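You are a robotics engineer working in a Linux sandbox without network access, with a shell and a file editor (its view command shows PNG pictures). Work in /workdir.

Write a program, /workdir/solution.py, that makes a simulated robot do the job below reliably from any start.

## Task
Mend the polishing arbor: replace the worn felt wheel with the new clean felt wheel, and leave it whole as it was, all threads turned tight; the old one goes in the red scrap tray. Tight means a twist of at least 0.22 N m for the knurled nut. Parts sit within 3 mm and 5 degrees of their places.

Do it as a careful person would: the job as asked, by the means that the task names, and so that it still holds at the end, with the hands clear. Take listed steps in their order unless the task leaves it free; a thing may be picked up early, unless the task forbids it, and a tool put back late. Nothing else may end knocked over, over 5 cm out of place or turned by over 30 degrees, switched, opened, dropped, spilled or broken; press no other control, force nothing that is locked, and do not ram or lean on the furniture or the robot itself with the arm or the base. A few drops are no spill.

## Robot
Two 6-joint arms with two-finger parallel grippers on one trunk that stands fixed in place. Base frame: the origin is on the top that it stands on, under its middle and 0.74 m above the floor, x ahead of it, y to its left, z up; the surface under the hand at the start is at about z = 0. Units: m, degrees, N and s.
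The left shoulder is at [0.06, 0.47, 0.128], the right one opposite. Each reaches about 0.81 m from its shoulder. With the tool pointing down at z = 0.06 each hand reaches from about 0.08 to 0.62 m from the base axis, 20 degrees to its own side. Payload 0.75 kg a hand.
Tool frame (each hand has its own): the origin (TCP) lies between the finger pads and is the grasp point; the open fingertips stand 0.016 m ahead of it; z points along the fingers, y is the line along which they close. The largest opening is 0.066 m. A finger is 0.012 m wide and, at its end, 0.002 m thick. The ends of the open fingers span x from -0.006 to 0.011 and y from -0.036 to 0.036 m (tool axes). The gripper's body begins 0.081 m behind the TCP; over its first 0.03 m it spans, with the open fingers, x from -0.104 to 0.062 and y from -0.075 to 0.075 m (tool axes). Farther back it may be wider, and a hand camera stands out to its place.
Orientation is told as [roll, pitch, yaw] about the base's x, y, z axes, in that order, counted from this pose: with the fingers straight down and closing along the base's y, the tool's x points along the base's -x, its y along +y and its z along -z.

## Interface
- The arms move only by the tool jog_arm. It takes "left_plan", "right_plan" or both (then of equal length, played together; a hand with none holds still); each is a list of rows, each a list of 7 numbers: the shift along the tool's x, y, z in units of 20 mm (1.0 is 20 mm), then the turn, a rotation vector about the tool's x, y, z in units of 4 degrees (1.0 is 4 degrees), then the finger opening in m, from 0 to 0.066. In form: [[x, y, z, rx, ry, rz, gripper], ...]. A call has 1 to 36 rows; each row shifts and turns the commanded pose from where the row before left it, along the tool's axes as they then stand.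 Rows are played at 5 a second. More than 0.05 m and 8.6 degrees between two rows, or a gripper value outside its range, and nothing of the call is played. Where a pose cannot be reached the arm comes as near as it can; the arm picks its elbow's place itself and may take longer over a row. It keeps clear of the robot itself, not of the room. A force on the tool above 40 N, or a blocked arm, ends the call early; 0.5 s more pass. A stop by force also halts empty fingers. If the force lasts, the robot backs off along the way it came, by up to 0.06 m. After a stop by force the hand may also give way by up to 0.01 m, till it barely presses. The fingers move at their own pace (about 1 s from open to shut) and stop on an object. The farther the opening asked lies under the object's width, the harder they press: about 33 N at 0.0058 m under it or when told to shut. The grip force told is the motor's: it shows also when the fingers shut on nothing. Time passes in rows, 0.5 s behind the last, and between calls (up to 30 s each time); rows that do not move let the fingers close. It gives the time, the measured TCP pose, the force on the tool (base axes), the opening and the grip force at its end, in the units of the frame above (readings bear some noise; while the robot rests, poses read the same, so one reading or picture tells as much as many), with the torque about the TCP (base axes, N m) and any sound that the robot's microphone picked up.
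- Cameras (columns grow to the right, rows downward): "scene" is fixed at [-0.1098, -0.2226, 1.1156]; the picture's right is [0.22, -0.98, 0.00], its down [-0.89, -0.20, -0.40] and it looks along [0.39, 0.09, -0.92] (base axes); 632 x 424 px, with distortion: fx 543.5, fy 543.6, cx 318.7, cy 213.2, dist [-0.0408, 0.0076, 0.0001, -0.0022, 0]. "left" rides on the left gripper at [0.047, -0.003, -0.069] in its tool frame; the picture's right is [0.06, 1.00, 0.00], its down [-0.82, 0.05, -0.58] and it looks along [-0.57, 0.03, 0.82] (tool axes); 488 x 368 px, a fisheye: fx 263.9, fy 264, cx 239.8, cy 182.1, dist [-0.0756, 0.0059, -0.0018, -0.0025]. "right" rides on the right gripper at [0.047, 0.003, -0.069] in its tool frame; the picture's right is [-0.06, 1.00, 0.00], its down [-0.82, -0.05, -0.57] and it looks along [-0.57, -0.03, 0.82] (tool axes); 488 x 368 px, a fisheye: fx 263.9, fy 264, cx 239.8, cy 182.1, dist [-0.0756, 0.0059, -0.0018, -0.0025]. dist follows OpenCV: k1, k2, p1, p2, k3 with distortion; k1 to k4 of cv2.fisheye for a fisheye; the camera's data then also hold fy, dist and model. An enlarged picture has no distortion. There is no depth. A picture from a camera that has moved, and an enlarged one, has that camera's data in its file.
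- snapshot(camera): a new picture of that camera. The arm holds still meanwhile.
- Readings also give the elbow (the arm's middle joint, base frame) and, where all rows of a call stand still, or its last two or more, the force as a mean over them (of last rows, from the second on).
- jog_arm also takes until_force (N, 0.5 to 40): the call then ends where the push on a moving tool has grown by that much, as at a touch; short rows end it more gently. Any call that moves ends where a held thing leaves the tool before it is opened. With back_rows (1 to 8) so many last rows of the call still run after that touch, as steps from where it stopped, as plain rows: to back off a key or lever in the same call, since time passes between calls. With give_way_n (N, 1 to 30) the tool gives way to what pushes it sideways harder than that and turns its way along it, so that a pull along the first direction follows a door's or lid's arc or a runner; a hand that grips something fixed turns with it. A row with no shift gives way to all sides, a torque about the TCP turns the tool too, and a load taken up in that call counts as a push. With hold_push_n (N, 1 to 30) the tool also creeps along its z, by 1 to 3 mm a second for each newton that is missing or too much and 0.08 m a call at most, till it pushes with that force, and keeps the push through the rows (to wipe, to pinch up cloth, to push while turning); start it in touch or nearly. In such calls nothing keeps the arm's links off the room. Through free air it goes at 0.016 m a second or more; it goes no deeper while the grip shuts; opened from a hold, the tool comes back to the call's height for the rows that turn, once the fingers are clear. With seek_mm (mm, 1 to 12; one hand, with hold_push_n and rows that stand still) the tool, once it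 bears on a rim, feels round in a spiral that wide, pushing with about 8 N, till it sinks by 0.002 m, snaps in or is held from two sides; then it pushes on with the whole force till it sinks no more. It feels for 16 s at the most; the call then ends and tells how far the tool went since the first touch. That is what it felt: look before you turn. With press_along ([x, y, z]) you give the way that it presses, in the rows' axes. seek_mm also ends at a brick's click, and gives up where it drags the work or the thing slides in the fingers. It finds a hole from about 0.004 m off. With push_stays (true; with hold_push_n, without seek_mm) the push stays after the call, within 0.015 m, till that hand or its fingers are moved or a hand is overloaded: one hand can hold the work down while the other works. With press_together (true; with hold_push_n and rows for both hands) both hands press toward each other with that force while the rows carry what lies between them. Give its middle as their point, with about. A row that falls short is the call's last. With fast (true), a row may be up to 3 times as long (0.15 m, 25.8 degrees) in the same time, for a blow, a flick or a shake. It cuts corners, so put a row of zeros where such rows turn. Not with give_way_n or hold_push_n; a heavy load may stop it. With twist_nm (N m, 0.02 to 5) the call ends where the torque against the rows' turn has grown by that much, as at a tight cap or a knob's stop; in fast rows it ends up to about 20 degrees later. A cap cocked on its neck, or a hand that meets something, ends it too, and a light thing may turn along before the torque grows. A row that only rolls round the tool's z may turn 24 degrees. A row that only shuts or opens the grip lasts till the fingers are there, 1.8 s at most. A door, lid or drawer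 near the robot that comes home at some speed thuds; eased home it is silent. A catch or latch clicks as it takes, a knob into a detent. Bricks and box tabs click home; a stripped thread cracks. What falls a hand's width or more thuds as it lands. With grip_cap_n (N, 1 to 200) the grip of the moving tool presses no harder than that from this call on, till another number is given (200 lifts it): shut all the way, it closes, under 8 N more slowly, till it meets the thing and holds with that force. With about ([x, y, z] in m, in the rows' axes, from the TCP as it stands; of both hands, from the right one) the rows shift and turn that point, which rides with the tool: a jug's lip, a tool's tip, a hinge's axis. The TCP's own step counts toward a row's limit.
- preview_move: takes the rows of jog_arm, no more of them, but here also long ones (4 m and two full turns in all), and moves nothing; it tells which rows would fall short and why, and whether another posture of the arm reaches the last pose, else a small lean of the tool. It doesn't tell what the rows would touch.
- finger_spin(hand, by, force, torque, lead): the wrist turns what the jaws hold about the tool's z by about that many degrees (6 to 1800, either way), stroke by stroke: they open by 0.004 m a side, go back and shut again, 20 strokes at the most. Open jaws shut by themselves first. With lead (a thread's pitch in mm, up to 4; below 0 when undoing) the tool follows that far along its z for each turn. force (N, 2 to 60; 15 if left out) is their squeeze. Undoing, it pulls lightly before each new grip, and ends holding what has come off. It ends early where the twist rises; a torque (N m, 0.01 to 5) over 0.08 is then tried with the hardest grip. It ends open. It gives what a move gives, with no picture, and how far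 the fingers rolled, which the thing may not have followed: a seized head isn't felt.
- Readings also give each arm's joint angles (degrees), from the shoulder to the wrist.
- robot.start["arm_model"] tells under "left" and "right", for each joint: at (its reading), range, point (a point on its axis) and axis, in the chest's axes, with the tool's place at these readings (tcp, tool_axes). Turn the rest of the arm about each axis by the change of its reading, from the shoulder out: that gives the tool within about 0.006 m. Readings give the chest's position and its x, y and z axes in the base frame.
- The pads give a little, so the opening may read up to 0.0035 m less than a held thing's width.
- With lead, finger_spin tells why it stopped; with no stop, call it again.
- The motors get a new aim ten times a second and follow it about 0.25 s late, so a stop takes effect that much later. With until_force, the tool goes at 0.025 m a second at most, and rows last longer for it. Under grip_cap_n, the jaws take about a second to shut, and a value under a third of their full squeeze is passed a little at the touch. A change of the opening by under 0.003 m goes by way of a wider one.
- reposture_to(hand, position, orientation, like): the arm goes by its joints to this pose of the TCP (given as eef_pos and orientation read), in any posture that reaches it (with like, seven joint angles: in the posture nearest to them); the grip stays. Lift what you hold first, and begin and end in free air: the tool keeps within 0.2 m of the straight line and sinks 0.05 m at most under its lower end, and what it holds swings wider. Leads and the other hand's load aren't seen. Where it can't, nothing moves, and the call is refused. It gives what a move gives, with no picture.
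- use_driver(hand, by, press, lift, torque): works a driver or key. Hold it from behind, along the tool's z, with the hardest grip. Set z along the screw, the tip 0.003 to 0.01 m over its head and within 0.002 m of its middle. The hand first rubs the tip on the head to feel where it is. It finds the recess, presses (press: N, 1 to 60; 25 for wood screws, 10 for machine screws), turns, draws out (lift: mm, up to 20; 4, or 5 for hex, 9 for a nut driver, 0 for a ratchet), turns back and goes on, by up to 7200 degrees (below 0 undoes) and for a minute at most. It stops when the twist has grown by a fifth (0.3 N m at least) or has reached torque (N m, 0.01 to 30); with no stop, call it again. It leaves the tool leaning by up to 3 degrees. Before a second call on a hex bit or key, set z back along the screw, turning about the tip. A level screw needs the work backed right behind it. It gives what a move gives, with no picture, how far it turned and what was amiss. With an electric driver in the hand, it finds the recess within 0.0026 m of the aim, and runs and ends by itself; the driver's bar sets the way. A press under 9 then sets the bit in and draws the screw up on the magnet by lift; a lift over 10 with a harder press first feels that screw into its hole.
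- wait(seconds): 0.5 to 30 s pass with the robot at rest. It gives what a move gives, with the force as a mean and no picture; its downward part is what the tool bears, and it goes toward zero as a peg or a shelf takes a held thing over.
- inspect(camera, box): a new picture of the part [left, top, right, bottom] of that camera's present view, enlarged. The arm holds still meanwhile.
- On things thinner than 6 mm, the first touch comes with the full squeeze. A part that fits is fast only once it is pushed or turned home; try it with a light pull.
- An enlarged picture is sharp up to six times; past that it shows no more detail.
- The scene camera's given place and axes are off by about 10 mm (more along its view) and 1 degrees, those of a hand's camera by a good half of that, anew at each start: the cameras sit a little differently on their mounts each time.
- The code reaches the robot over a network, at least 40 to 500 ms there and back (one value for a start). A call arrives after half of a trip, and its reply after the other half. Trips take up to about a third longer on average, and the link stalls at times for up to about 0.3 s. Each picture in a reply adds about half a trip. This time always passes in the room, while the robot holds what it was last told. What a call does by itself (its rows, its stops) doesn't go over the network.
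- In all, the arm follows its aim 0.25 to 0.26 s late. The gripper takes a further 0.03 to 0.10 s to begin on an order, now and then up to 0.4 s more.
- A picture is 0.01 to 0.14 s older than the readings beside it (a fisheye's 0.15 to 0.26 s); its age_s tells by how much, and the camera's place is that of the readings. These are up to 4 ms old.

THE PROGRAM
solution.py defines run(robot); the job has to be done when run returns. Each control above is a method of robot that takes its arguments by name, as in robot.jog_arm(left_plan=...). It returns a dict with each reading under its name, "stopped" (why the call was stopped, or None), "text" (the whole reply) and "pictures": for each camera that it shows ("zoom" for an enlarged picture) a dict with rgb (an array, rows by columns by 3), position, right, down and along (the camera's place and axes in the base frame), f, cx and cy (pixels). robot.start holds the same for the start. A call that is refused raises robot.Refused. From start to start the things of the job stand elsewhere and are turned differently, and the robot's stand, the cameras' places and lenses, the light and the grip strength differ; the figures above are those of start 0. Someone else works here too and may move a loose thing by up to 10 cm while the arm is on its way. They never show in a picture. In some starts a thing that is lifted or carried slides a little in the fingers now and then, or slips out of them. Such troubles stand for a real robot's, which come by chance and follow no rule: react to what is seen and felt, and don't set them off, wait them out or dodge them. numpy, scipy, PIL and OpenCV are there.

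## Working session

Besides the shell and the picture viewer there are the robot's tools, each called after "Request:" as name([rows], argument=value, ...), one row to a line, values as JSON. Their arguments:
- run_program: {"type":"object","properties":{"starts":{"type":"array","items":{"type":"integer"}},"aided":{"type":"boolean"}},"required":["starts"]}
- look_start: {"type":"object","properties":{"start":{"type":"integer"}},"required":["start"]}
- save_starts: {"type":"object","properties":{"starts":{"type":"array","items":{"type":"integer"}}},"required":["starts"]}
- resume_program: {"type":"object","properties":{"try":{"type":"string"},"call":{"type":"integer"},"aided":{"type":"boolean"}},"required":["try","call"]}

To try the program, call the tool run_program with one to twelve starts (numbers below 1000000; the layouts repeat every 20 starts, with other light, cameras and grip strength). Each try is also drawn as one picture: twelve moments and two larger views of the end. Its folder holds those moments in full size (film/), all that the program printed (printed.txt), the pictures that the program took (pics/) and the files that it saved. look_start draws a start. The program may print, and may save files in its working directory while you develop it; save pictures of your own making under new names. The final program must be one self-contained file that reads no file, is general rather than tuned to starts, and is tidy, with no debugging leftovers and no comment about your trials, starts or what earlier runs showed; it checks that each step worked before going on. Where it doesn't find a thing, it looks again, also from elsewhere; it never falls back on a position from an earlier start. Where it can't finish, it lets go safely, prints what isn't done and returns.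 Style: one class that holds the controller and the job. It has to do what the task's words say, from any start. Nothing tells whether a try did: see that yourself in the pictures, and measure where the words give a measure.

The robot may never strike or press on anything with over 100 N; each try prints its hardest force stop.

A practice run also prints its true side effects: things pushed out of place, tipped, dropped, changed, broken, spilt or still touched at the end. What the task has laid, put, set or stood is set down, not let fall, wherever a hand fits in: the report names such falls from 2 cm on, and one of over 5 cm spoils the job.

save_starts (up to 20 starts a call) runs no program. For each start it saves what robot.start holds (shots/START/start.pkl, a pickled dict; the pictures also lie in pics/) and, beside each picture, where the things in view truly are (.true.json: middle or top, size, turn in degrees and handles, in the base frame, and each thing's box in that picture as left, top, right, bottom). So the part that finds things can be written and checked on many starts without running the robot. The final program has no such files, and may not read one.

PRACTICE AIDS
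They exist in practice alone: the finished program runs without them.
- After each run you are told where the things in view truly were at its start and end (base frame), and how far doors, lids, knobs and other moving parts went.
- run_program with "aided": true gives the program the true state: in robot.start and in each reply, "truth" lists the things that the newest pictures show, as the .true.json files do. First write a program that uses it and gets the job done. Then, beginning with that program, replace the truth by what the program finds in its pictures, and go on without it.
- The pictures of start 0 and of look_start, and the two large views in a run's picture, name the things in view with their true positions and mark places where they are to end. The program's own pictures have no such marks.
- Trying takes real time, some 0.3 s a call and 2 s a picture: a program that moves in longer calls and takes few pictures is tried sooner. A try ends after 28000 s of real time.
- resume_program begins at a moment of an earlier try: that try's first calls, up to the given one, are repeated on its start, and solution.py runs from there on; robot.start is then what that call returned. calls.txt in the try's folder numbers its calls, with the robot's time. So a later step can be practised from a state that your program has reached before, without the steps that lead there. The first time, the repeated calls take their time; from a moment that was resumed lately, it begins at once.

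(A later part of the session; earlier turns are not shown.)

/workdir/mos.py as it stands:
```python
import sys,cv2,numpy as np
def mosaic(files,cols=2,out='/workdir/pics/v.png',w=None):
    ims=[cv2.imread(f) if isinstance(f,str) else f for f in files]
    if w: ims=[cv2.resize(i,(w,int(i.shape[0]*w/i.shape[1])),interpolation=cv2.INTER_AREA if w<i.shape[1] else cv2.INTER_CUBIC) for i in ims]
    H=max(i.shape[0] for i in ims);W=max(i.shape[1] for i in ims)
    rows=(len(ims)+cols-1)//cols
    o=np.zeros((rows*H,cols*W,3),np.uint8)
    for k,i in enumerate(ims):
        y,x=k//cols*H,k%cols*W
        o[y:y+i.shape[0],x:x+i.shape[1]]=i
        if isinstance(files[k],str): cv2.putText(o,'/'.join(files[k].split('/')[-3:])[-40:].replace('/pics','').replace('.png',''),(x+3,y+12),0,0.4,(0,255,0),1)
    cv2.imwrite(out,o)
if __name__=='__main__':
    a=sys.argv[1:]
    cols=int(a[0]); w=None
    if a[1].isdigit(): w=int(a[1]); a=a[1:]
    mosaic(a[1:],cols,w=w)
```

```bash
cd /workdir; cat dev/p2_ctrl.py; cat dev/dbg.py; cat dev/e5.py; cat dev/mk.sh dev/off.sh
```

```text
class ArborJob:
    """Drives both arms and carries out the repair."""

    def __init__(self, robot):
        self.robot = robot
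        self.now = robot.start
        self.lenses = {name: {k: v for k, v in picture.items() if k != "rgb"}
                       | {"size": picture["rgb"].shape[1::-1]}
                       for name, picture in robot.start["pictures"].items()}
        self.gains = {name: np.ones(3, np.float32) for name in self.lenses}
        self.arms = {}
        for hand in HANDS:
            model = robot.start["arm_model"][hand]
            chest = np.array(robot.start["chest position"])
            self.arms[hand] = SimpleNamespace(
                zero=rad(model["at"])[JOINTS], limits=rad(model["range"])[JOINTS],
                points=np.array(model["point"])[JOINTS] + chest,
                axes=np.array(model["axis"])[JOINTS],
                tool=pose(model["tcp"] + chest,
                          Rotation.from_matrix(np.transpose(model["tool_axes"])).as_matrix()),
                mount=inv(self.reading(hand)) @ self.camera_pose(self.lenses[hand]),
                command=self.reading(hand), opening=OPEN,
                sag=np.zeros(6),      # by how much each joint's command has to lead it at rest
                error=np.zeros(6))    # from the tool's pose as read to its pose as seen

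    # ------------------------------------------------------------ readings and the arm's model

    def reading(self, hand):
        angles = Rotation.from_euler("xyz", self.now[hand + "_orientation"], degrees=True)
        return pose(self.now[hand + "_eef_pos"], angles.as_matrix() @ DOWN)

    def tool(self, hand):
        """The tool's pose, corrected by what the hand's camera last saw."""
        return nudged(self.reading(hand), self.arms[hand].error)

    def joints(self, hand):
        return rad(self.now[hand + "_joint angles"])[JOINTS]

    def gap(self, hand):
        return self.now[hand + "_finger_gap"]

    def bearing(self, hand, position):
        """The direction and the level distance from the hand's shoulder."""
        x, y = (position - self.arms[hand].points[1])[:2]
        return np.arctan2(y, x), np.hypot(x, y)

    def forward(self, hand, joints):
        """The tool's pose and Jacobian at these joint angles."""
        arm, T, axes, points = self.arms[hand], np.eye(4), [], []
        for axis, point, angle in zip(arm.axes, arm.points, joints - arm.zero):
            axes.append(T[:3, :3] @ axis)
            points.append(apply(T, point))
            R = cv2.Rodrigues(axis * angle)[0]
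            T = T @ pose(point - R @ point, R)
        T = T @ arm.tool
        return T, np.c_[np.cross(axes, T[:3, 3] - points), axes].T

    def inverse(self, hand, goal, joints):
        """Joint angles for a pose, found from nearby ones, and the Jacobian there."""
        for _ in range(20):
            T, J = self.forward(hand, joints)
            step = np.linalg.solve(J.T @ J + 1e-6 * np.eye(6), J.T @ difference(goal, T))
            joints = joints + step / max(1, norm(step) / 0.3)
            if norm(step) < 1e-4:
                break
        return joints, J

    def friction(self, hand):
        """How far each joint's command must lead it, beyond its sag, before it moves."""
        reach = self.bearing(hand, self.reading(hand)[:3, 3])[1]
        return rad([0.1, 1.4 * reach, 0.22, 0.15, 0.12, 0.15])

    # ------------------------------------------------------------ motion

    def path(self, hand, start, goal, count):
        """Poses on a straight line, eased at the ends, turning the way the wrist can."""
        ends = []
        for T in (start, goal):
            axes = T[:3, :3] @ DOWN
            heading = self.bearing(hand, T[:3, 3])[0]
            yaw = heading + wrap(yaw_of(axes) - heading)
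            ends.append(np.r_[T[:3, 3], yaw, turn_vector(yawed(-yaw) @ axes)])
        span = ends[1] - ends[0]
        count = int(max(count, np.ceil(1.4 * norm(span[3:]) / rad(7.5))))
        t = np.arange(1, count + 1) / count
        between = ends[0] + np.outer(t - 0.4 * np.sin(2 * np.pi * t) / (2 * np.pi), span)
        return [pose(x[:3], yawed(x[3]) @ turn(x[4:]) @ DOWN) for x in between]

    def play(self, hand, commands, **options):
        """Send commanded poses as rows.  Returns why the arm stopped early, if it did."""
        arm = self.arms[hand]
        for first in range(0, len(commands), 36):
            rows = []
            for T in commands[first:first + 36]:
                step = inv(arm.command) @ T
                rows.append([*map(float, step[:3, 3] / 0.02),
                             *map(float, turn_vector(step[:3, :3]) / rad(4)), arm.opening])
                arm.command = T
            self.now = self.robot.jog_arm(**{hand + "_plan": rows}, **options)
            if self.now["stopped"]:
                arm.command = self.reading(hand)
                return self.now["stopped"]
        return None

    def resync(self, hand):
        """Take up the command again after the robot has moved the hand by itself."""
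        J = self.forward(hand, self.joints(hand))[1]
        self.arms[hand].command = nudged(self.reading(hand), J @ self.arms[hand].sag)

    def move(self, hand, goal, speed=0.12, free=True, **options):
        """Go straight to a pose, each joint's command leading it by its sag and friction."""
        arm, start = self.arms[hand], self.reading(hand)
        goal = nudged(goal, -arm.error)
        joints = self.inverse(hand, start, self.joints(hand))[0]
        band, commands = self.friction(hand), []
        path = self.path(hand, start, goal, max(1, np.ceil(5 * norm(difference(goal, start)[:3]) / speed)))
        for T in path:
            ahead, J = self.inverse(hand, T, joints)
            side = np.clip((ahead - joints) * len(path) / rad(0.08), -1, 1)
            commands.append(nudged(T, J @ (arm.sag + side * band)))
            joints = ahead
        stopped = self.play(hand, commands + commands[-1:] * (len(path) > 3), **options)
        if free and not stopped:
            short = np.linalg.solve(J.T @ J + 1e-4 * np.eye(6), J.T @ difference(goal, self.reading(hand)))
            arm.sag += 0.6 * np.clip(short, -0.03, 0.03)
        return stopped

    def settle(self, hand, goal, within=0.0005, speed=0.06, tries=8):
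        """Move, and correct until the readings are at the pose."""
        for _ in range(tries):
            stopped = self.move(hand, goal, speed)
            miss = difference(goal, self.tool(hand))
            if stopped or (norm(miss[:2]) < within and abs(miss[2]) < 2 * within
                           and norm(miss[3:]) < 20 * within):
                return stopped
        return None

    def grip(self, hand, opening, **options):
        self.arms[hand].opening = float(opening)
        self.play(hand, [self.arms[hand].command] * 3, **options)
        return self.gap(hand)

    # ------------------------------------------------------------ cameras

    @staticmethod
    def camera_pose(lens):
        axes = np.column_stack([lens["right"], lens["down"], lens["along"]])
        return pose(lens["position"], Rotation.from_matrix(axes).as_matrix())

    def fingers(self, hand, length=1.0):
        """Both fingers' outlines in the tool's frame."""
        outline = FINGER.copy()
        outline[[0, 4]] += (FINGER[[0, 4]] - FINGER[[1, 3]]) * (length - 1)
        outline[:, 1] += self.gap(hand) / 2
        return [outline[::-1], outline * [1, -1, 1]]

    def look(self, name, points=None):
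        """An undistorted picture, enlarged to hold the given points."""
        lens = self.lenses[name]
        camera = self.tool(name) @ self.arms[name].mount if name in HANDS else self.camera_pose(lens)
        size = np.array(lens["size"])
        box = np.array([0, 0, *size]) if name == "scene" else np.r_[0.14, 0, 0.86, 0.75] * [*size, *size]
        if points is not None:
            p = apply(inv(camera), points)
            off_axis = norm(p[:, :2], axis=1) + 1e-9
            angle = np.arctan2(off_axis, p[:, 2])
            radius = (angle * (1 + lens["dist"][0] * angle ** 2) if lens["model"] == "fisheye"
                      else np.tan(np.minimum(angle, 1.2)))
            pixels = p[:, :2] * (lens["f"] * radius / off_axis)[:, None] + [lens["cx"], lens["cy"]]
            low = np.clip(pixels.min(axis=0) - 10, box[:2], box[2:] - 60)
            box = np.r_[low, np.clip(pixels.max(axis=0) + 10, low + 60, box[2:])]
        picture = self.robot.inspect(camera=name, box=[int(x) for x in box])["pictures"]["zoom"]
        image = cv2.GaussianBlur(picture["rgb"].astype(np.float32), (0, 0), 0.8)
        wood = colours(image * self.gains[name])["wood"]
        if wood.mean() > 0.15:
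            self.gains[name] = (WOOD / np.median(image[wood], axis=0)).astype(np.float32)
        view = SimpleNamespace(name=name, image=image * self.gains[name], camera=camera,
                               f=picture["f"], centre=np.array([picture["cx"], picture["cy"]]))
        view.hidden = cover(view, [apply(self.tool(name), finger) for finger in self.fingers(name, 2.6)]
                            if name in HANDS else [], 4)
        return prepare(view)

    def calibrate(self, hand):
        """Find how the camera really sits on the hand, from the open fingers in its picture."""
        arm, tool = self.arms[hand], self.tool(hand)
        shape = [Outline("finger", points, (-0.6, -0.6, -0.3)) for points in self.fingers(hand)]
        view = self.look(hand, apply(tool, np.vstack(self.fingers(hand, 1.3) + [[0.02, 0, TIP]])))
        view.hidden[:] = False
        best = max((fit(view, shape, tool @ pose(shift), 30, (0.01, 0.01, 0.01))
                    for shift in [(0, 0, 0), (0.006, 0, 0), (-0.006, 0, 0), (0, 0.006, 0), (0, -0.006, 0)]),
                   key=lambda result: result.score)
        if best.score > 0.7:
            arm.mount = inv(best.pose) @ view.camera
        return best.score > 0.7

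    def anchor(self, hand, seen, known):
        """Correct the hand's pose so that a thing seen by its camera is where it is known to be."""
        self.arms[hand].error = difference(known @ inv(seen) @ self.tool(hand), self.reading(hand))


import pickle, os
np.set_printoptions(precision=4,suppress=True,linewidth=170)
_fit=fit; _N=[0]; _LAST={}
def draw(view,shape,T,col=(0,255,0)):
    if not hasattr(view,'dbg'): view.dbg=np.ascontiguousarray(np.clip(view.image,0,255).astype(np.uint8)[...,::-1])
    for part in shape:
        if part.weight:
            for u in project(view,apply(T,trace(view,part,T)[0]))[::2]:
                if 0<=u[0]<view.dbg.shape[1]-1 and 0<=u[1]<view.dbg.shape[0]-1: view.dbg[int(u[1]+.5),int(u[0]+.5)]=col
    cv2.imwrite(f'v{view.n:03d}_{view.name}.png',view.dbg)
def fit(view,shape,guess,*a,**k):
    r=_fit(view,shape,guess,*a,**k)
    draw(view,shape,r.pose,(0,255,0) if r.score>.6 else (0,0,255))
    print(f'   fit v{view.n}',f'{r.score:.2f}',' '.join(f'{k}:{v}'+(f'/{r.fill[k]:.2f}' if k in r.fill else '') for k,v in r.hits.items()),'moved',fmt(difference(r.pose,guess)))
    return r
def fmt(d): return 'mm %5.1f %5.1f %5.1f deg %5.1f %5.1f %5.1f'%(*(d[:3]*1e3),*np.degrees(d[3:]))
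class Spy:
    def __init__(s,r): s._r=r; s.start=r.start; s.Refused=r.Refused; s.n=0; s.job=None
    def __getattr__(s,k):
        f=getattr(s._r,k)
        def g(**a):
            r=f(**a); s.n+=1
            if k!='inspect':
                h=a.get('hand') or ('left' if 'left_plan' in a else 'right')
                o={x:y for x,y in a.items() if 'plan' not in x and x!='hand'}
                extra=[l for l in r['text'].split('\n') if not l.startswith(('time','left_','right_','chest','left joints','right joints','truth'))and not(l.startswith('stops so far'))]
                if h+'_eef_pos' in r and (s.job is None or extra or o or len(a.get(h+'_plan',[]))!=1): print(f"#{s.n} {r['time']:.0f}s {k[:6]} {h[0]} {len(a.get(h+'_plan',[]))}",o or '',np.array(r[h+'_eef_pos'])*1e3,r[h+'_orientation'],'F',r[h+'_contact_force'],'M',r[h+'_wrist_torque'][2],'g',r[h+'_finger_gap'],r[h+'_grip_force'],' | '.join(extra))
            return r
        return g
class Dev(ArborJob):
    def __init__(s,robot,state=None):
        spy=Spy(robot)
        if state:
            d=pickle.load(open(state,'rb')); spy.n=d.pop('_n'); s.__dict__.update(d); s.robot=spy
            if 'left_eef_pos' in robot.start:
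                old=s.now;s.now=robot.start
                for h in HANDS:
                    if norm(np.array(old[h+'_eef_pos'])-s.now[h+'_eef_pos'])>0.001 or abs(old[h+'_orientation'][2]-s.now[h+'_orientation'][2])>1: s.resync(h)
        else: super().__init__(spy)
        spy.job=s
    def save(s,tag):
        d={k:v for k,v in s.__dict__.items() if k!='robot'}; d['now']={k:v for k,v in s.now.items() if k!='pictures'}; d['_n']=s.robot.n
        pickle.dump(d,open(f'state_{tag}.pkl','wb')); print('== saved',tag,'at call',s.robot.n)
    def look(s,name,*a,**k):
        v=super().look(name,*a,**k); v.n=s.robot.n
        d=dict(v.__dict__); d['image']=v.image.astype(np.float16); d.pop('colours');d.pop('patches')
        if name in HANDS: d['tool']=s.tool(name); d['gap']=s.gap(name)
        pickle.dump(d,open(f'v{v.n:03d}.pkl','wb')); draw(v,[],None)
        return v

def loadview(f):
    v=SimpleNamespace(**pickle.load(open(f,'rb'))); v.image=v.image.astype(np.float32); return prepare(v)
def run(robot):
    j=Dev(robot)
    A=pose([0.255,0.07,0]);h='left';arm=j.arms[h]
    j.move('right',pose([0.25,-0.35,0.28],tool_axes(0)))
    yaw=j.bearing(h,A[:3,3])[0]
    j.move(h,pose([0.255,0.07,0.21],tool_axes(yaw)))
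    j.calibrate(h),j.calibrate('right')
    full=placed(NUT,ON_HUB)+placed(WORN_WHEEL,ON_FLANGE)+PLATE
    for k,z in enumerate((0.165,0.137)):
        v=j.look(h,apply(A,points_of(full)))
        r=fit(v,full,next(candidates(v,full,A,'hub')),40); assert r.score>.6
        j.anchor(h,r.pose,A)
        j.settle(h,pose([0.255,0.07,z],tool_axes(yaw)))
    shape=full[2:]
    def roll(by,rise=0,step=22,**o):
        n=int(np.ceil(abs(np.degrees(by))/step));C=arm.command
        return j.play(h,[C@pose([0,0,-rise*k/n],yawed(-by*k/n)) for k in range(1,n+1)],**o)
    z=0.137
    for k in range(12):
        j.grip(h,0.054)
        roll(-rad(150)-j.joints(h)[5])
        G=pose([0.255,0.07,z],tool_axes(yaw_of(j.tool(h)[:3,:3]@DOWN)))
        j.settle(h,G,0.0008)
        j.grip(h,0.0)
        if k==0:
            for i in range(5): roll(rad(2),step=1)
        roll(rad(300),0.00175*300/360)
        z+=0.00175*300/360
        C=arm.command.copy();z0=j.tool(h)[2,3]
        j.play(h,[raised(C,0.004),raised(C,0.008),raised(C,0.012)])
        print('rose',j.tool(h)[2,3]-z0,'nut up',z-0.137)
        if j.tool(h)[2,3]-z0>0.004: break
        j.play(h,[C])
    v=j.look(h,apply(A,points_of(shape)));r=fit(v,NUT,j.tool(h)@pose([0,0,0.02],DOWN),16)
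    j.move(h,pose([0.255,0.07,0.19],j.tool(h)[:3,:3]),0.04)
    j.move(h,pose([0.255,0.07,0.19],tool_axes(yaw)))
    v=j.look(h,apply(j.tool(h),rings((0.03,0),(0.03,.02))));r=fit(v,NUT,j.tool(h)@pose([0,0,0.02],DOWN),16)
    v=j.look('scene',apply(A,rings((0.03,0.1),(0.03,.2))))
    j.save('a')
#!/bin/bash
cd /workdir/dev; cat p1_head.py p2_ctrl.py $(ls p3_job.py 2>/dev/null) dbg.py $1 > ../solution.py; python3 -m py_compile ../solution.py
#!/bin/bash
# offline test: off.sh script.py
mkdir -p /tmp/off; rm -f /tmp/off/*; cd /workdir/dev; cat p1_head.py p2_ctrl.py $(ls p3_job.py 2>/dev/null) dbg.py $1 > /tmp/off/t.py; cd /tmp/off; python3 t.py
```

```bash
cd /workdir; ls runs/011_start1; cat runs/011_start1/printed.txt | cut -c1-260 | head -120
```

```text
calls.txt
film
film.png
pics
printed.txt
solution.py
state_a.pkl
v003.pkl
v003_left.png
v004.pkl
v004_right.png
v005.pkl
v005_left.png
v009.pkl
v009_left.png
v072.pkl
v072_left.png
v075.pkl
v075_left.png
v076.pkl
v076_scene.png
#1 4s jog_ar r 14  [ 248.8 -351.3  281.6] [0.8, -0.1, 0.0] F [4.2, 3.2, 2.4] M -0.03 g 0.0659 0.0 
#2 7s jog_ar l 13  [255.1  71.  207. ] [0.2, 0.7, -63.8] F [-4.3, 9.0, -2.8] M 0.0 g 0.066 0.1 
   fit v3 0.92 finger:78 moved mm   1.1  -4.4 -10.0 deg   0.4   0.5  -0.4
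   fit v3 0.87 finger:74 moved mm   3.8  -9.8 -10.0 deg   0.3   0.5  -0.4
   fit v3 0.89 finger:76 moved mm  -1.5   0.9  -9.9 deg   0.3   0.5  -0.4
   fit v3 0.92 finger:78 moved mm  -4.3  -7.1 -10.0 deg   0.3   0.6  -0.4
   fit v3 0.92 finger:78 moved mm   6.5  -1.8  -9.9 deg   0.3   0.5  -0.4
   fit v4 0.88 finger:92 moved mm  -2.3  -2.4   2.8 deg   0.1   0.6   0.6
   fit v4 0.88 finger:92 moved mm   3.7  -2.4   2.8 deg   0.0   0.6   0.6
   fit v4 0.86 finger:90 moved mm  -8.3  -2.4   2.8 deg   0.1   0.6   0.6
   fit v4 0.90 finger:94 moved mm  -2.3  -8.4   2.7 deg   0.0   0.6   0.6
   fit v4 0.87 finger:91 moved mm  -2.3   3.6   2.9 deg   0.0   0.6   0.6
   fit v5 0.82 hole:33 rim:67 nut:0/0.92 hub:58/0.92 felt:215/0.97 screw:46 plate:113/0.92 moved mm   2.5   4.7  -2.7 deg   3.9  -2.2  -4.2
#6 12s jog_ar l 5  [262.6  74.7 160.4] [3.8, 2.7, -68.2] F [1.2, -2.1, 3.3] M 0.07 g 0.066 0.0 
   fit v9 0.79 hole:32 rim:55 nut:0/0.91 hub:60/0.92 felt:216/0.96 screw:45 plate:96/0.91 moved mm   1.2   1.2   1.0 deg  -0.0   0.0  -0.3
#10 16s jog_ar l 3  [261.9  75.1 135.3] [3.7, 2.7, -68.2] F [0.4, -0.4, 4.1] M 0.05 g 0.066 0.1 
#12 19s jog_ar l 3  [261.9  74.8 134.2] [3.7, 2.6, -68.4] F [1.5, -2.7, 2.8] M -0.01 g 0.054 0.1 
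#13 21s jog_ar l 7  [261.3  74.6 133.1] [-4.3, -0.2, 144.8] F [1.4, -4.1, 0.8] M 0.02 g 0.054 0.1 
#15 24s jog_ar l 3  [261.4  75.1 133.6] [-4.4, -0.3, 144.6] F [-0.6, -0.4, -0.6] M 0.06 g 0.0412 33.0 
#16 25s jog_ar l 2  [261.4  75.1 133.6] [-4.4, -0.3, 144.7] F [-0.3, 1.9, 0.6] M -0.3 g 0.0412 32.6 
#17 26s jog_ar l 2  [261.4  75.  133.6] [-4.4, -0.3, 145.7] F [-0.9, 3.6, 0.3] M -0.47 g 0.0412 32.7 
#18 28s jog_ar l 2  [261.2  75.  133.7] [-4.4, -0.1, 147.6] F [-0.9, 3.6, -0.1] M -0.44 g 0.0412 32.8 
#19 29s jog_ar l 2  [261.2  75.  133.7] [-4.4, 0.1, 149.8] F [-0.6, 4.1, -0.2] M -0.48 g 0.0412 32.6 
#20 30s jog_ar l 2  [261.2  75.  133.7] [-4.4, 0.2, 151.7] F [-2.3, 6.5, 0.3] M -0.42 g 0.0412 32.5 
#21 34s jog_ar l 14  [261.6  75.1 135.2] [-2.5, -3.6, 94.2] F [-1.0, -0.2, 1.3] M -0.08 g 0.0412 32.9 
#22 35s jog_ar l 3  [261.7  75.1 136. ] [-2.2, -4.3, 94.3] F [-2.0, 4.9, -20.7] M -0.06 g 0.0411 32.6 
rose 0.0008000000000000229 nut up 0.0014583333333333393
#24 38s jog_ar l 3  [262.9  73.7 135. ] [-2.7, -3.6, 94.8] F [3.8, -6.8, 1.5] M 0.01 g 0.0546 0.1 
#25 42s jog_ar l 15  [263.   74.1 135. ] [-4.5, -0.2, 145.0] F [1.9, -3.3, 0.8] M 0.02 g 0.0546 0.1 
#28 46s jog_ar l 3  [262.1  74.3 136. ] [-4.4, 0.0, 145.3] F [2.0, -4.0, -1.9] M -0.01 g 0.0406 33.3 
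#29 49s jog_ar l 14  [261.5  73.9 137.6] [-2.1, -3.8, 84.9] F [3.3, -5.3, -3.7] M -0.01 g 0.0402 32.3 
#30 51s jog_ar l 3  [261.7  75.8 141. ] [-1.9, -4.6, 85.2] F [-3.1, 5.8, -26.0] M -0.03 g 0.0402 31.2 
rose 0.0033999999999999864 nut up 0.0029166666666666785
#32 53s jog_ar l 3  [262.5  73.9 139.8] [-2.4, -3.7, 85.2] F [4.0, -10.1, 1.4] M 0.02 g 0.0538 0.1 
#33 57s jog_ar l 14  [262.2  74.3 140.3] [-4.4, 0.2, 145.4] F [3.4, -5.4, -0.1] M 0.02 g 0.0538 0.1 
#35 60s jog_ar l 3  [261.   75.1 137.3] [-4.3, -0.2, 145.1] F [-0.8, 2.3, 1.4] M -0.02 g 0.0402 33.1 
#36 63s jog_ar l 14  [261.7  75.6 138.6] [-1.8, -4.0, 84.9] F [-1.4, 2.3, 4.4] M -0.09 g 0.0402 32.7 
#37 65s jog_ar l 3  [261.7  75.5 138.8] [-1.6, -4.6, 85.0] F [-0.6, 3.6, -17.7] M -0.07 g 0.0402 31.7 
rose 0.00020000000000000573 nut up 0.004375000000000018
#39 68s jog_ar l 3  [261.9  75.2 137.8] [-1.9, -4.1, 85.5] F [1.2, -3.7, 2.5] M -0.01 g 0.0541 0.1 
#40 71s jog_ar l 14  [261.   75.3 135.3] [-4.4, -0.6, 145.3] F [0.9, -2.7, 0.6] M 0.01 g 0.0541 0.1 
#43 75s jog_ar l 3  [261.6  74.7 140.1] [-4.3, -0.2, 145.7] F [2.2, -4.2, -1.2] M 0.01 g 0.0402 32.8 
#44 79s jog_ar l 14  [261.5  74.6 141.4] [-2.0, -3.7, 85.3] F [2.6, -4.6, -3.4] M -0.03 g 0.0402 33.1 
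#45 80s jog_ar l 3  [261.5  75.8 144.9] [-1.7, -4.2, 85.6] F [-0.4, 5.1, -25.1] M -0.04 g 0.0407 32.6 
rose 0.003500000000000003 nut up 0.005833333333333357
#47 83s jog_ar l 3  [262.4  73.6 144.9] [-2.2, -3.3, 85.6] F [4.0, -7.5, 0.9] M 0.0 g 0.0543 0.1 
#48 87s jog_ar l 14  [262.   73.1 145.6] [-3.9, 0.3, 145.2] F [4.1, -8.1, 1.3] M 0.02 g 0.0543 0.1 
#51 91s jog_ar l 3  [261.8  74.8 140.2] [-4.4, -0.1, 145.3] F [0.6, -1.2, 3.4] M 0.01 g 0.04 32.2 
#52 94s jog_ar l 14  [261.7  74.5 141.6] [-2.0, -3.9, 84.9] F [-1.6, 2.8, 2.7] M -0.03 g 0.04 33.2 
#53 96s jog_ar l 3  [261.7  74.5 141.7] [-1.7, -4.5, 85.0] F [-0.5, 1.2, -17.2] M -0.06 g 0.0402 32.4 
rose 9.999999999998899e-05 nut up 0.007291666666666696
#55 98s jog_ar l 3  [261.4  75.4 138.6] [-1.8, -4.3, 85.5] F [2.6, -5.7, 2.7] M 0.01 g 0.0541 0.0 
#56 102s jog_ar l 14  [261.2  76.1 138.6] [-4.7, -0.8, 145.1] F [0.1, 0.7, 1.1] M 0.0 g 0.0541 0.0 
#62 109s jog_ar l 3  [261.4  75.  141.7] [-4.3, -0.2, 145.1] F [-0.6, 0.2, 0.8] M -0.01 g 0.0399 32.5 
#63 113s jog_ar l 14  [261.9  74.9 143.2] [-2.0, -4.0, 84.4] F [0.4, -2.1, 4.7] M -0.07 g 0.0399 33.1 
#64 114s jog_ar l 3  [261.8  74.8 143.3] [-1.8, -4.2, 84.4] F [-0.6, 2.2, -17.6] M -0.08 g 0.0403 32.5 
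rose 0.00010000000000001674 nut up 0.008750000000000036
#66 117s jog_ar l 3  [262.1  74.4 142.5] [-2.0, -3.9, 85.2] F [1.0, -4.0, 2.6] M 0.03 g 0.0543 0.1 
#67 121s jog_ar l 14  [262.1  75.4 141.9] [-4.6, -0.2, 145.3] F [-2.5, 4.1, -2.3] M 0.03 g 0.0543 0.0 
#69 124s jog_ar l 3  [261.3  75.1 142.2] [-4.4, -0.4, 145.1] F [-0.5, 1.8, -1.2] M 0.01 g 0.0402 32.1 
#70 127s jog_ar l 14  [261.6  75.1 143.7] [-1.8, -4.0, 85.3] F [2.1, -3.4, -0.4] M 0.03 g 0.0402 32.5 
#71 129s jog_ar l 3  [261.3  76.  150.5] [-1.6, -4.4, 85.5] F [0.5, -0.2, -5.9] M -0.04 g 0.0402 32.3 
rose 0.0068000000000000005 nut up 0.010208333333333375
   fit v72 0.66 hole:13 rim:61 nut:0/0.84 moved mm  -0.1  -0.1   0.6 deg  -0.5   0.1   1.5
#73 131s jog_ar l 6  [261.3  76.2 186. ] [-1.6, -4.8, 85.8] F [-1.8, 3.4, -6.1] M -0.03 g 0.0402 32.5 
#74 138s jog_ar l 30  [262.   75.9 187.8] [3.6, 2.7, -68.4] F [1.4, -4.7, -2.3] M 0.05 g 0.0402 32.1 
   fit v75 0.71 hole:18 rim:122 nut:0/0.82 moved mm   0.0   0.1   0.7 deg   0.3   0.0  -0.1
== saved a at call 76
```

```bash
cd /workdir; python3 mos.py 3 560 runs/011_start1/v072_left.png runs/011_start1/v075_left.png runs/011_start1/v076_scene.png runs/011_start1/v009_left.png runs/011_start1/v005_left.png shots/1/pics/000_scene.png
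```

```text
(no output)
```

View /workdir/pics/v.png

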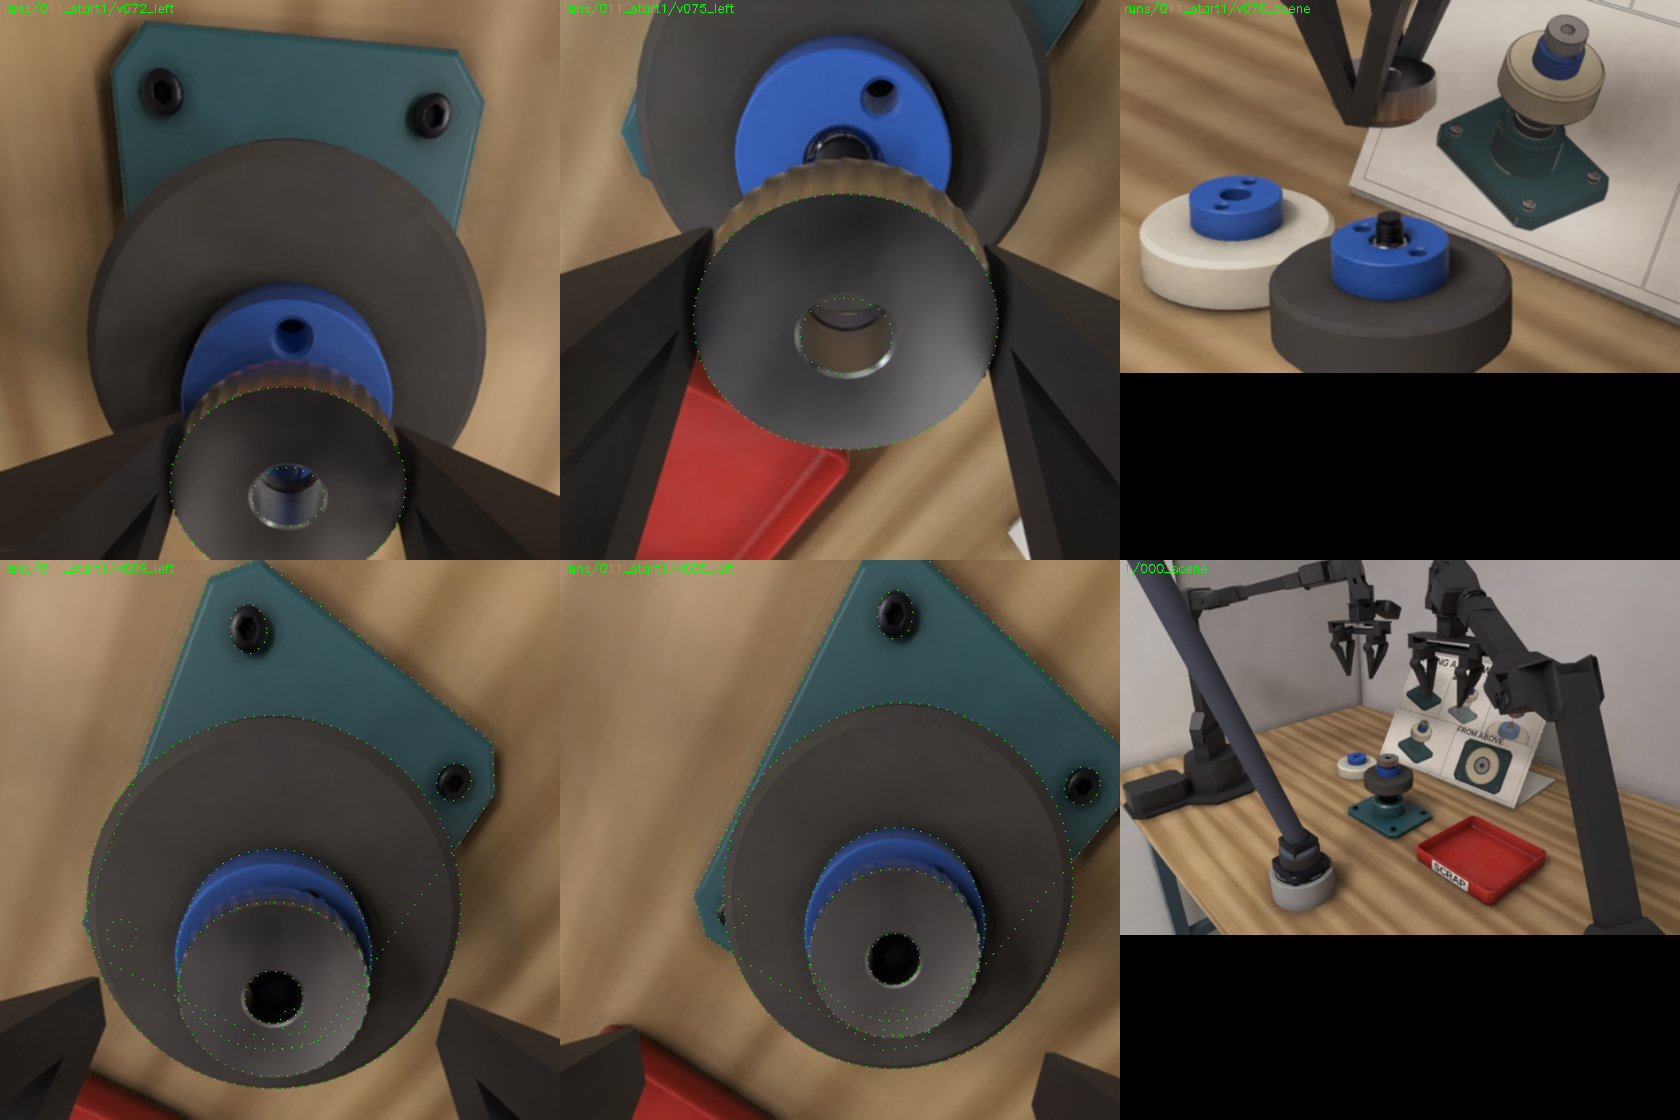

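```bash
cd /workdir; cat shots/1/pics/000_scene.true.json | head -c 2500; echo; python3 - <<'E'
import json,pickle,numpy as np,glob
np.set_printoptions(precision=3,suppress=True,linewidth=200)
for s in range(20):
    d=pickle.load(open(f'shots/{s}/start.pkl','rb'))
    T={}
    for f in glob.glob(f'shots/{s}/pics/*.true.json'):
        j=json.load(open(f))
        for t in (j if isinstance(j,list) else j.get('things',[])):
            T[t.get('name')]=t
    if s==0: print(list(T))
    print(s,'cam',np.array(d['pictures']['scene']['position']),'L',np.array(d['left_eef_pos']),d['left_orientation'][2],'R',np.array(d['right_eef_pos']),d['right_orientation'][2])
E
```

```text
{"time_s": 0.0, "things": [{"name": "clean felt wheel", "centre": [0.343, 0.282, 0.022], "size": [0.1, 0.1, 0.044], "yaw": 26.0, "tilt": 0, "foot_top_z": [0.0, 0.044], "box": [245, 217, 290, 249]}, {"name": "knurled nut", "centre": [0.255, 0.07, 0.126], "size": [0.042, 0.042, 0.017], "yaw": -90.0, "tilt": 0, "foot_top_z": [0.117, 0.134], "box": [290, 219, 315, 236]}, {"name": "worn felt wheel", "centre": [0.255, 0.07, 0.095], "size": [0.1, 0.1, 0.044], "yaw": -90.0, "tilt": 0, "foot_top_z": [0.073, 0.117], "box": [275, 230, 331, 267]}, {"name": "felt scrap", "top": [0.26, -0.16, 0.004], "size": [0.164, 0.154], "yaw": -93.0}, {"name": "red scrap tray", "centre": [0.26, -0.16, 0.015], "size": [0.17, 0.16, 0.03], "yaw": -93.0, "tilt": 0, "foot_top_z": [0.0, 0.03], "box": [334, 288, 481, 392]}, {"name": "leaflet", "centre": [0.549, 0.107, 0.133], "size": [0.42, 0.193, 0.265], "yaw": -89.0, "tilt": 0, "foot_top_z": [0.0, 0.265], "box": [293, 107, 491, 283]}]}
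['clean felt wheel', 'knurled nut', 'worn felt wheel', 'felt scrap', 'leaflet']
0 cam [-0.11  -0.223  1.116] L [0.334 0.252 0.284] 0.0 R [ 0.301 -0.47   0.325] 0.2
1 cam [-0.289 -0.52   0.49 ] L [0.296 0.194 0.284] -0.1 R [ 0.285 -0.052  0.282] 0.2
2 cam [ 0.001 -0.227  1.002] L [0.279 0.074 0.283] -0.4 R [ 0.311 -0.167  0.283] 0.3
3 cam [-0.13  -0.545  1.149] L [0.314 0.162 0.283] -0.3 R [ 0.264 -0.117  0.307] 0.2
4 cam [-0.06   0.023  1.328] L [0.325 0.137 0.283] -0.3 R [ 0.267 -0.109  0.283] 0.2
5 cam [-0.112 -0.221  0.957] L [0.281 0.062 0.283] -0.3 R [ 0.289 -0.203  0.284] 0.2
6 cam [-0.045  0.296  1.284] L [0.275 0.089 0.283] -0.3 R [ 0.257 -0.131  0.315] 0.2
7 cam [-0.234 -0.409  0.849] L [0.281 0.214 0.323] -0.2 R [ 0.286 -0.04   0.283] 0.2
8 cam [-0.144  0.078  1.3  ] L [0.272 0.097 0.284] -0.3 R [ 0.318 -0.153  0.284] 0.2
9 cam [ 0.052 -0.166  0.976] L [0.322 0.145 0.283] -0.3 R [ 0.27  -0.101  0.283] 0.4
10 cam [0.01  0.022 1.009] L [0.281 0.063 0.283] -0.3 R [ 0.296 -0.192  0.284] 0.2
11 cam [-0.049 -0.171  0.975] L [0.304 0.288 0.284] -0.1 R [ 0.286 -0.038  0.283] 0.2
12 cam [-0.114  0.126  1.29 ] L [0.316 0.156 0.284] -0.3 R [ 0.267 -0.11   0.283] 0.2
13 cam [0.059 0.271 0.951] L [0.298 0.19  0.284] -0.2 R [ 0.278 -0.078  0.283] 0.2
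14 cam [0.089 0.032 0.982] L [0.273 0.091 0.283] -0.4 R [ 0.31  -0.169  0.314] 0.1
15 cam [-0.117  0.062  1.013] L [0.281 0.063 0.282] -0.3 R [ 0.29  -0.203  0.284] 0.2
16 cam [ 0.09  -0.07   0.969] L [0.284 0.049 0.283] -0.3 R [ 0.31  -0.17   0.284] 0.3
17 cam [-0.124 -0.134  1.347] L [0.316 0.159 0.283] -0.2 R [ 0.28  -0.07   0.282] 0.3
18 cam [-0.122  0.428  0.852] L [0.304 0.179 0.283] -0.2 R [ 0.267 -0.109  0.283] 0.3
19 cam [-0.161  0.014  0.983] L [0.315 0.159 0.284] -0.1 R [ 0.279 -0.075  0.283] 0.1
```

```bash
cd /workdir; python3 - <<'E'
import json,pickle,numpy as np,glob
np.set_printoptions(precision=3,suppress=True,linewidth=200)
for s in range(20):
    T={}
    for f in glob.glob(f'shots/{s}/pics/*.true.json'):
        for t in json.load(open(f))['things']: T[t['name']]=t
    L=T['leaflet'];c=np.array(L['centre'][:2]);a=np.radians(L['yaw']+90)
    R=np.array([[np.cos(a),-np.sin(a)],[np.sin(a),np.cos(a)]])
    A=np.array((T.get('worn felt wheel') or T['knurled nut'])['centre'][:2])
    W=np.array(T['clean felt wheel']['centre'][:2]) if 'clean felt wheel' in T else None
    f=lambda p: R.T@(p-c)+[0.097,0]
    print(s,'A',A,'W',W,'leaf',c,L['yaw'],'A rel front',f(A),'W rel front',f(W) if W is not None else None)
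E
python3 mos.py 4 470 shots/{0,2,3,5,7,9,13,14,16,18,6,10}/pics/000_scene.png
```

```text
0 A [0.305 0.12 ] W [0.128 0.16 ] leaf [0.537 0.221] -86.0 A rel front [-0.141 -0.085] W rel front [-0.315 -0.032]
1 A [0.255 0.07 ] W [0.343 0.282] leaf [0.549 0.107] -89.0 A rel front [-0.198 -0.032] W rel front [-0.106  0.179]
2 A [ 0.305 -0.03 ] W [0.218 0.199] leaf [ 0.578 -0.105] -83.0 A rel front [-0.165  0.108] W rel front [-0.223  0.346]
3 A [0.305 0.02 ] W [0.392 0.153] leaf [ 0.603 -0.027] -91.0 A rel front [-0.202  0.042] W rel front [-0.117  0.176]
4 A [0.305 0.02 ] W [0.318 0.204] leaf [0.567 0.08 ] -91.0 A rel front [-0.164 -0.065] W rel front [-0.154  0.12 ]
5 A [ 0.205 -0.03 ] W [0.23  0.154] leaf [0.46  0.096] -80.0 A rel front [-0.176 -0.08 ] W rel front [-0.119  0.097]
6 A [ 0.255 -0.03 ] W [0.35  0.181] leaf [0.542 0.009] -98.0 A rel front [-0.182 -0.079] W rel front [-0.117  0.144]
7 A [0.255 0.07 ] W [0.156 0.314] leaf [0.441 0.186] -94.0 A rel front [-0.08  -0.129] W rel front [-0.196  0.108]
8 A [0.305 0.02 ] W [0.356 0.221] leaf [0.599 0.102] -90.0 A rel front [-0.197 -0.082] W rel front [-0.146  0.119]
9 A [0.305 0.02 ] W [0.338 0.172] leaf [0.559 0.044] -87.0 A rel front [-0.158 -0.011] W rel front [-0.117  0.139]
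10 A [ 0.255 -0.03 ] W [0.282 0.21 ] leaf [0.555 0.012] -84.0 A rel front [-0.206 -0.01 ] W rel front [-0.154  0.225]
11 A [0.205 0.07 ] W [0.185 0.279] leaf [0.487 0.118] -93.0 A rel front [-0.182 -0.063] W rel front [-0.213  0.145]
12 A [0.305 0.02 ] W [0.337 0.184] leaf [0.592 0.074] -88.0 A rel front [-0.192 -0.044] W rel front [-0.154  0.119]
13 A [0.305 0.07 ] W [0.309 0.22 ] leaf [0.554 0.171] -82.0 A rel front [-0.164 -0.065] W rel front [-0.139  0.083]
14 A [0.305 0.02 ] W [0.345 0.169] leaf [0.591 0.   ] -94.0 A rel front [-0.19  0.  ] W rel front [-0.16   0.151]
15 A [ 0.205 -0.03 ] W [0.106 0.134] leaf [0.482 0.013] -99.0 A rel front [-0.17  -0.086] W rel front [-0.293  0.061]
16 A [ 0.305 -0.03 ] W [0.396 0.079] leaf [ 0.595 -0.131] -93.0 A rel front [-0.198  0.086] W rel front [-0.113  0.199]
17 A [0.255 0.02 ] W [0.174 0.263] leaf [ 0.558 -0.056] -100.0 A rel front [-0.215  0.022] W rel front [-0.337  0.247]
18 A [0.255 0.02 ] W [0.188 0.249] leaf [0.539 0.118] -83.0 A rel front [-0.197 -0.063] W rel front [-0.235  0.173]
19 A [0.205 0.02 ] W [0.161 0.236] leaf [0.458 0.117] -78.0 A rel front [-0.171 -0.042] W rel front [-0.169  0.178]
```

View /workdir/pics/v.png

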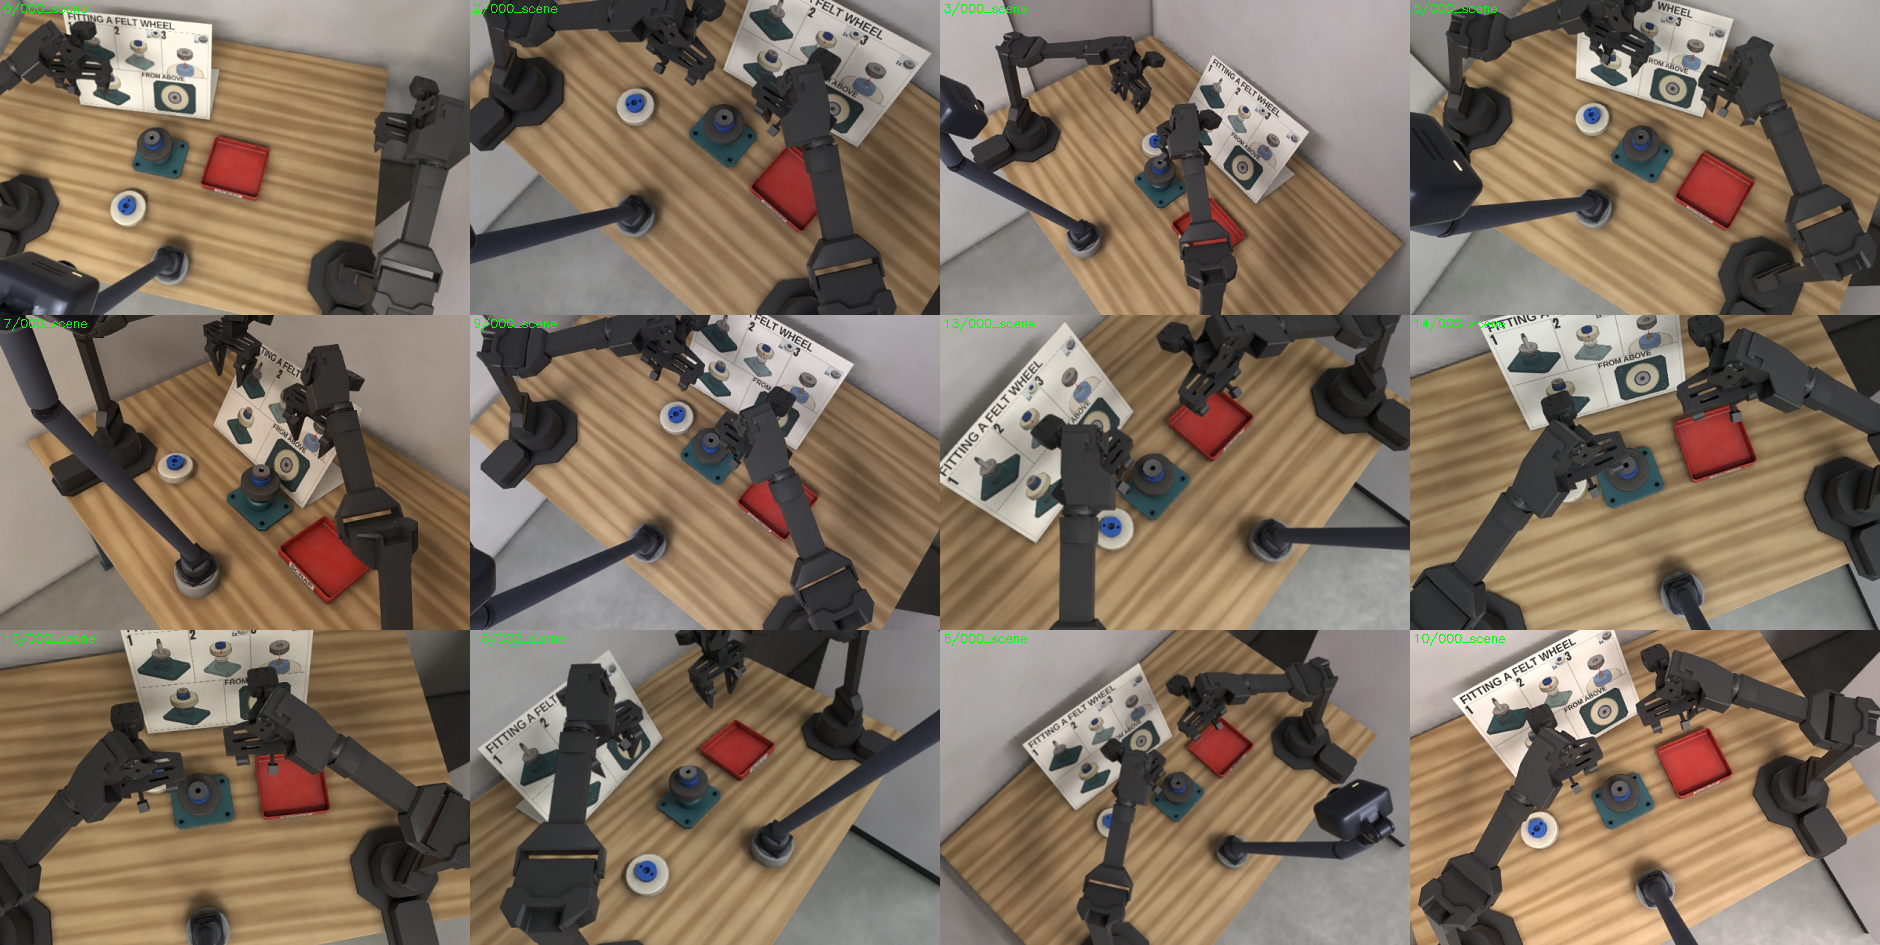

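```bash
cd /workdir; python3 - <<'E'
import pickle,numpy as np
d=pickle.load(open('shots/1/start.pkl','rb'))
m=d['arm_model']['left']
for k in m: print(k,np.round(m[k],3).tolist())
v=pickle.load(open('runs/011_start1/v076.pkl','rb')); print(v['image'].shape,v['f'])
v=pickle.load(open('runs/011_start1/v005.pkl','rb')); print(v['image'].shape,v['f'])
E
cat dev/t1.py | head -40; cat mos.py
```

```text
at [49.5, 2.43, 0.0, 76.3, -0.05, 102.05, 49.32]
range [[-175.0, 175.0], [-104.0, 70.0], [0.0, 0.0], [2.0, 178.0], [-175.0, 175.0], [-105.0, 126.0], [-175.0, 175.0]]
point [[0.06, 0.47, -0.048], [0.06, 0.47, 0.0], [0.06, 0.47, 0.0], [0.107, 0.415, 0.297], [0.234, 0.266, 0.336], [0.298, 0.191, 0.356], [0.297, 0.192, 0.251]]
axis [[0.0, 0.0, -1.0], [0.76, 0.65, 0.0], [0.0, 0.0, 0.0], [0.76, 0.65, 0.0], [-0.637, 0.746, -0.196], [0.76, 0.65, 0.001], [0.008, -0.011, 1.0]]
import glob,time
A=pose([0.255,0.07,0])
shape=placed(NUT,ON_HUB)+placed(WORN_WHEEL,ON_FLANGE)+PLATE
for f in sorted(glob.glob('/workdir/runs/008_start1/v*.pkl')):
    v=loadview(f);t=time.time()
    for T in candidates(v,shape,A,'hub'):
        r=fit(v,shape,T,40)
    print(time.time()-t)
import sys,cv2,numpy as np
def mosaic(files,cols=2,out='/workdir/pics/v.png',w=None):
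    ims=[cv2.imread(f) if isinstance(f,str) else f for f in files]
    if w: ims=[cv2.resize(i,(w,int(i.shape[0]*w/i.shape[1])),interpolation=cv2.INTER_AREA if w<i.shape[1] else cv2.INTER_CUBIC) for i in ims]
    H=max(i.shape[0] for i in ims);W=max(i.shape[1] for i in ims)
    rows=(len(ims)+cols-1)//cols
    o=np.zeros((rows*H,cols*W,3),np.uint8)
    for k,i in enumerate(ims):
        y,x=k//cols*H,k%cols*W
        o[y:y+i.shape[0],x:x+i.shape[1]]=i
        if isinstance(files[k],str): cv2.putText(o,'/'.join(files[k].split('/')[-3:])[-40:].replace('/pics','').replace('.png',''),(x+3,y+12),0,0.4,(0,255,0),1)
    cv2.imwrite(out,o)
if __name__=='__main__':
    a=sys.argv[1:]
    cols=int(a[0]); w=None
    if a[1].isdigit(): w=int(a[1]); a=a[1:]
    mosaic(a[1:],cols,w=w)Traceback (most recent call last):
  File "<stdin>", line 4, in <module>
    return _wrapfunc(a, 'round', decimals=decimals, out=out)
    return _wrapit(obj, method, *args, **kwds)
    result = getattr(arr, method)(*args, **kwds)
numpy._core._exceptions._UFuncOutputCastingError: Cannot cast ufunc 'multiply' output from dtype('float64') to dtype('bool') with casting rule 'same_kind'
```

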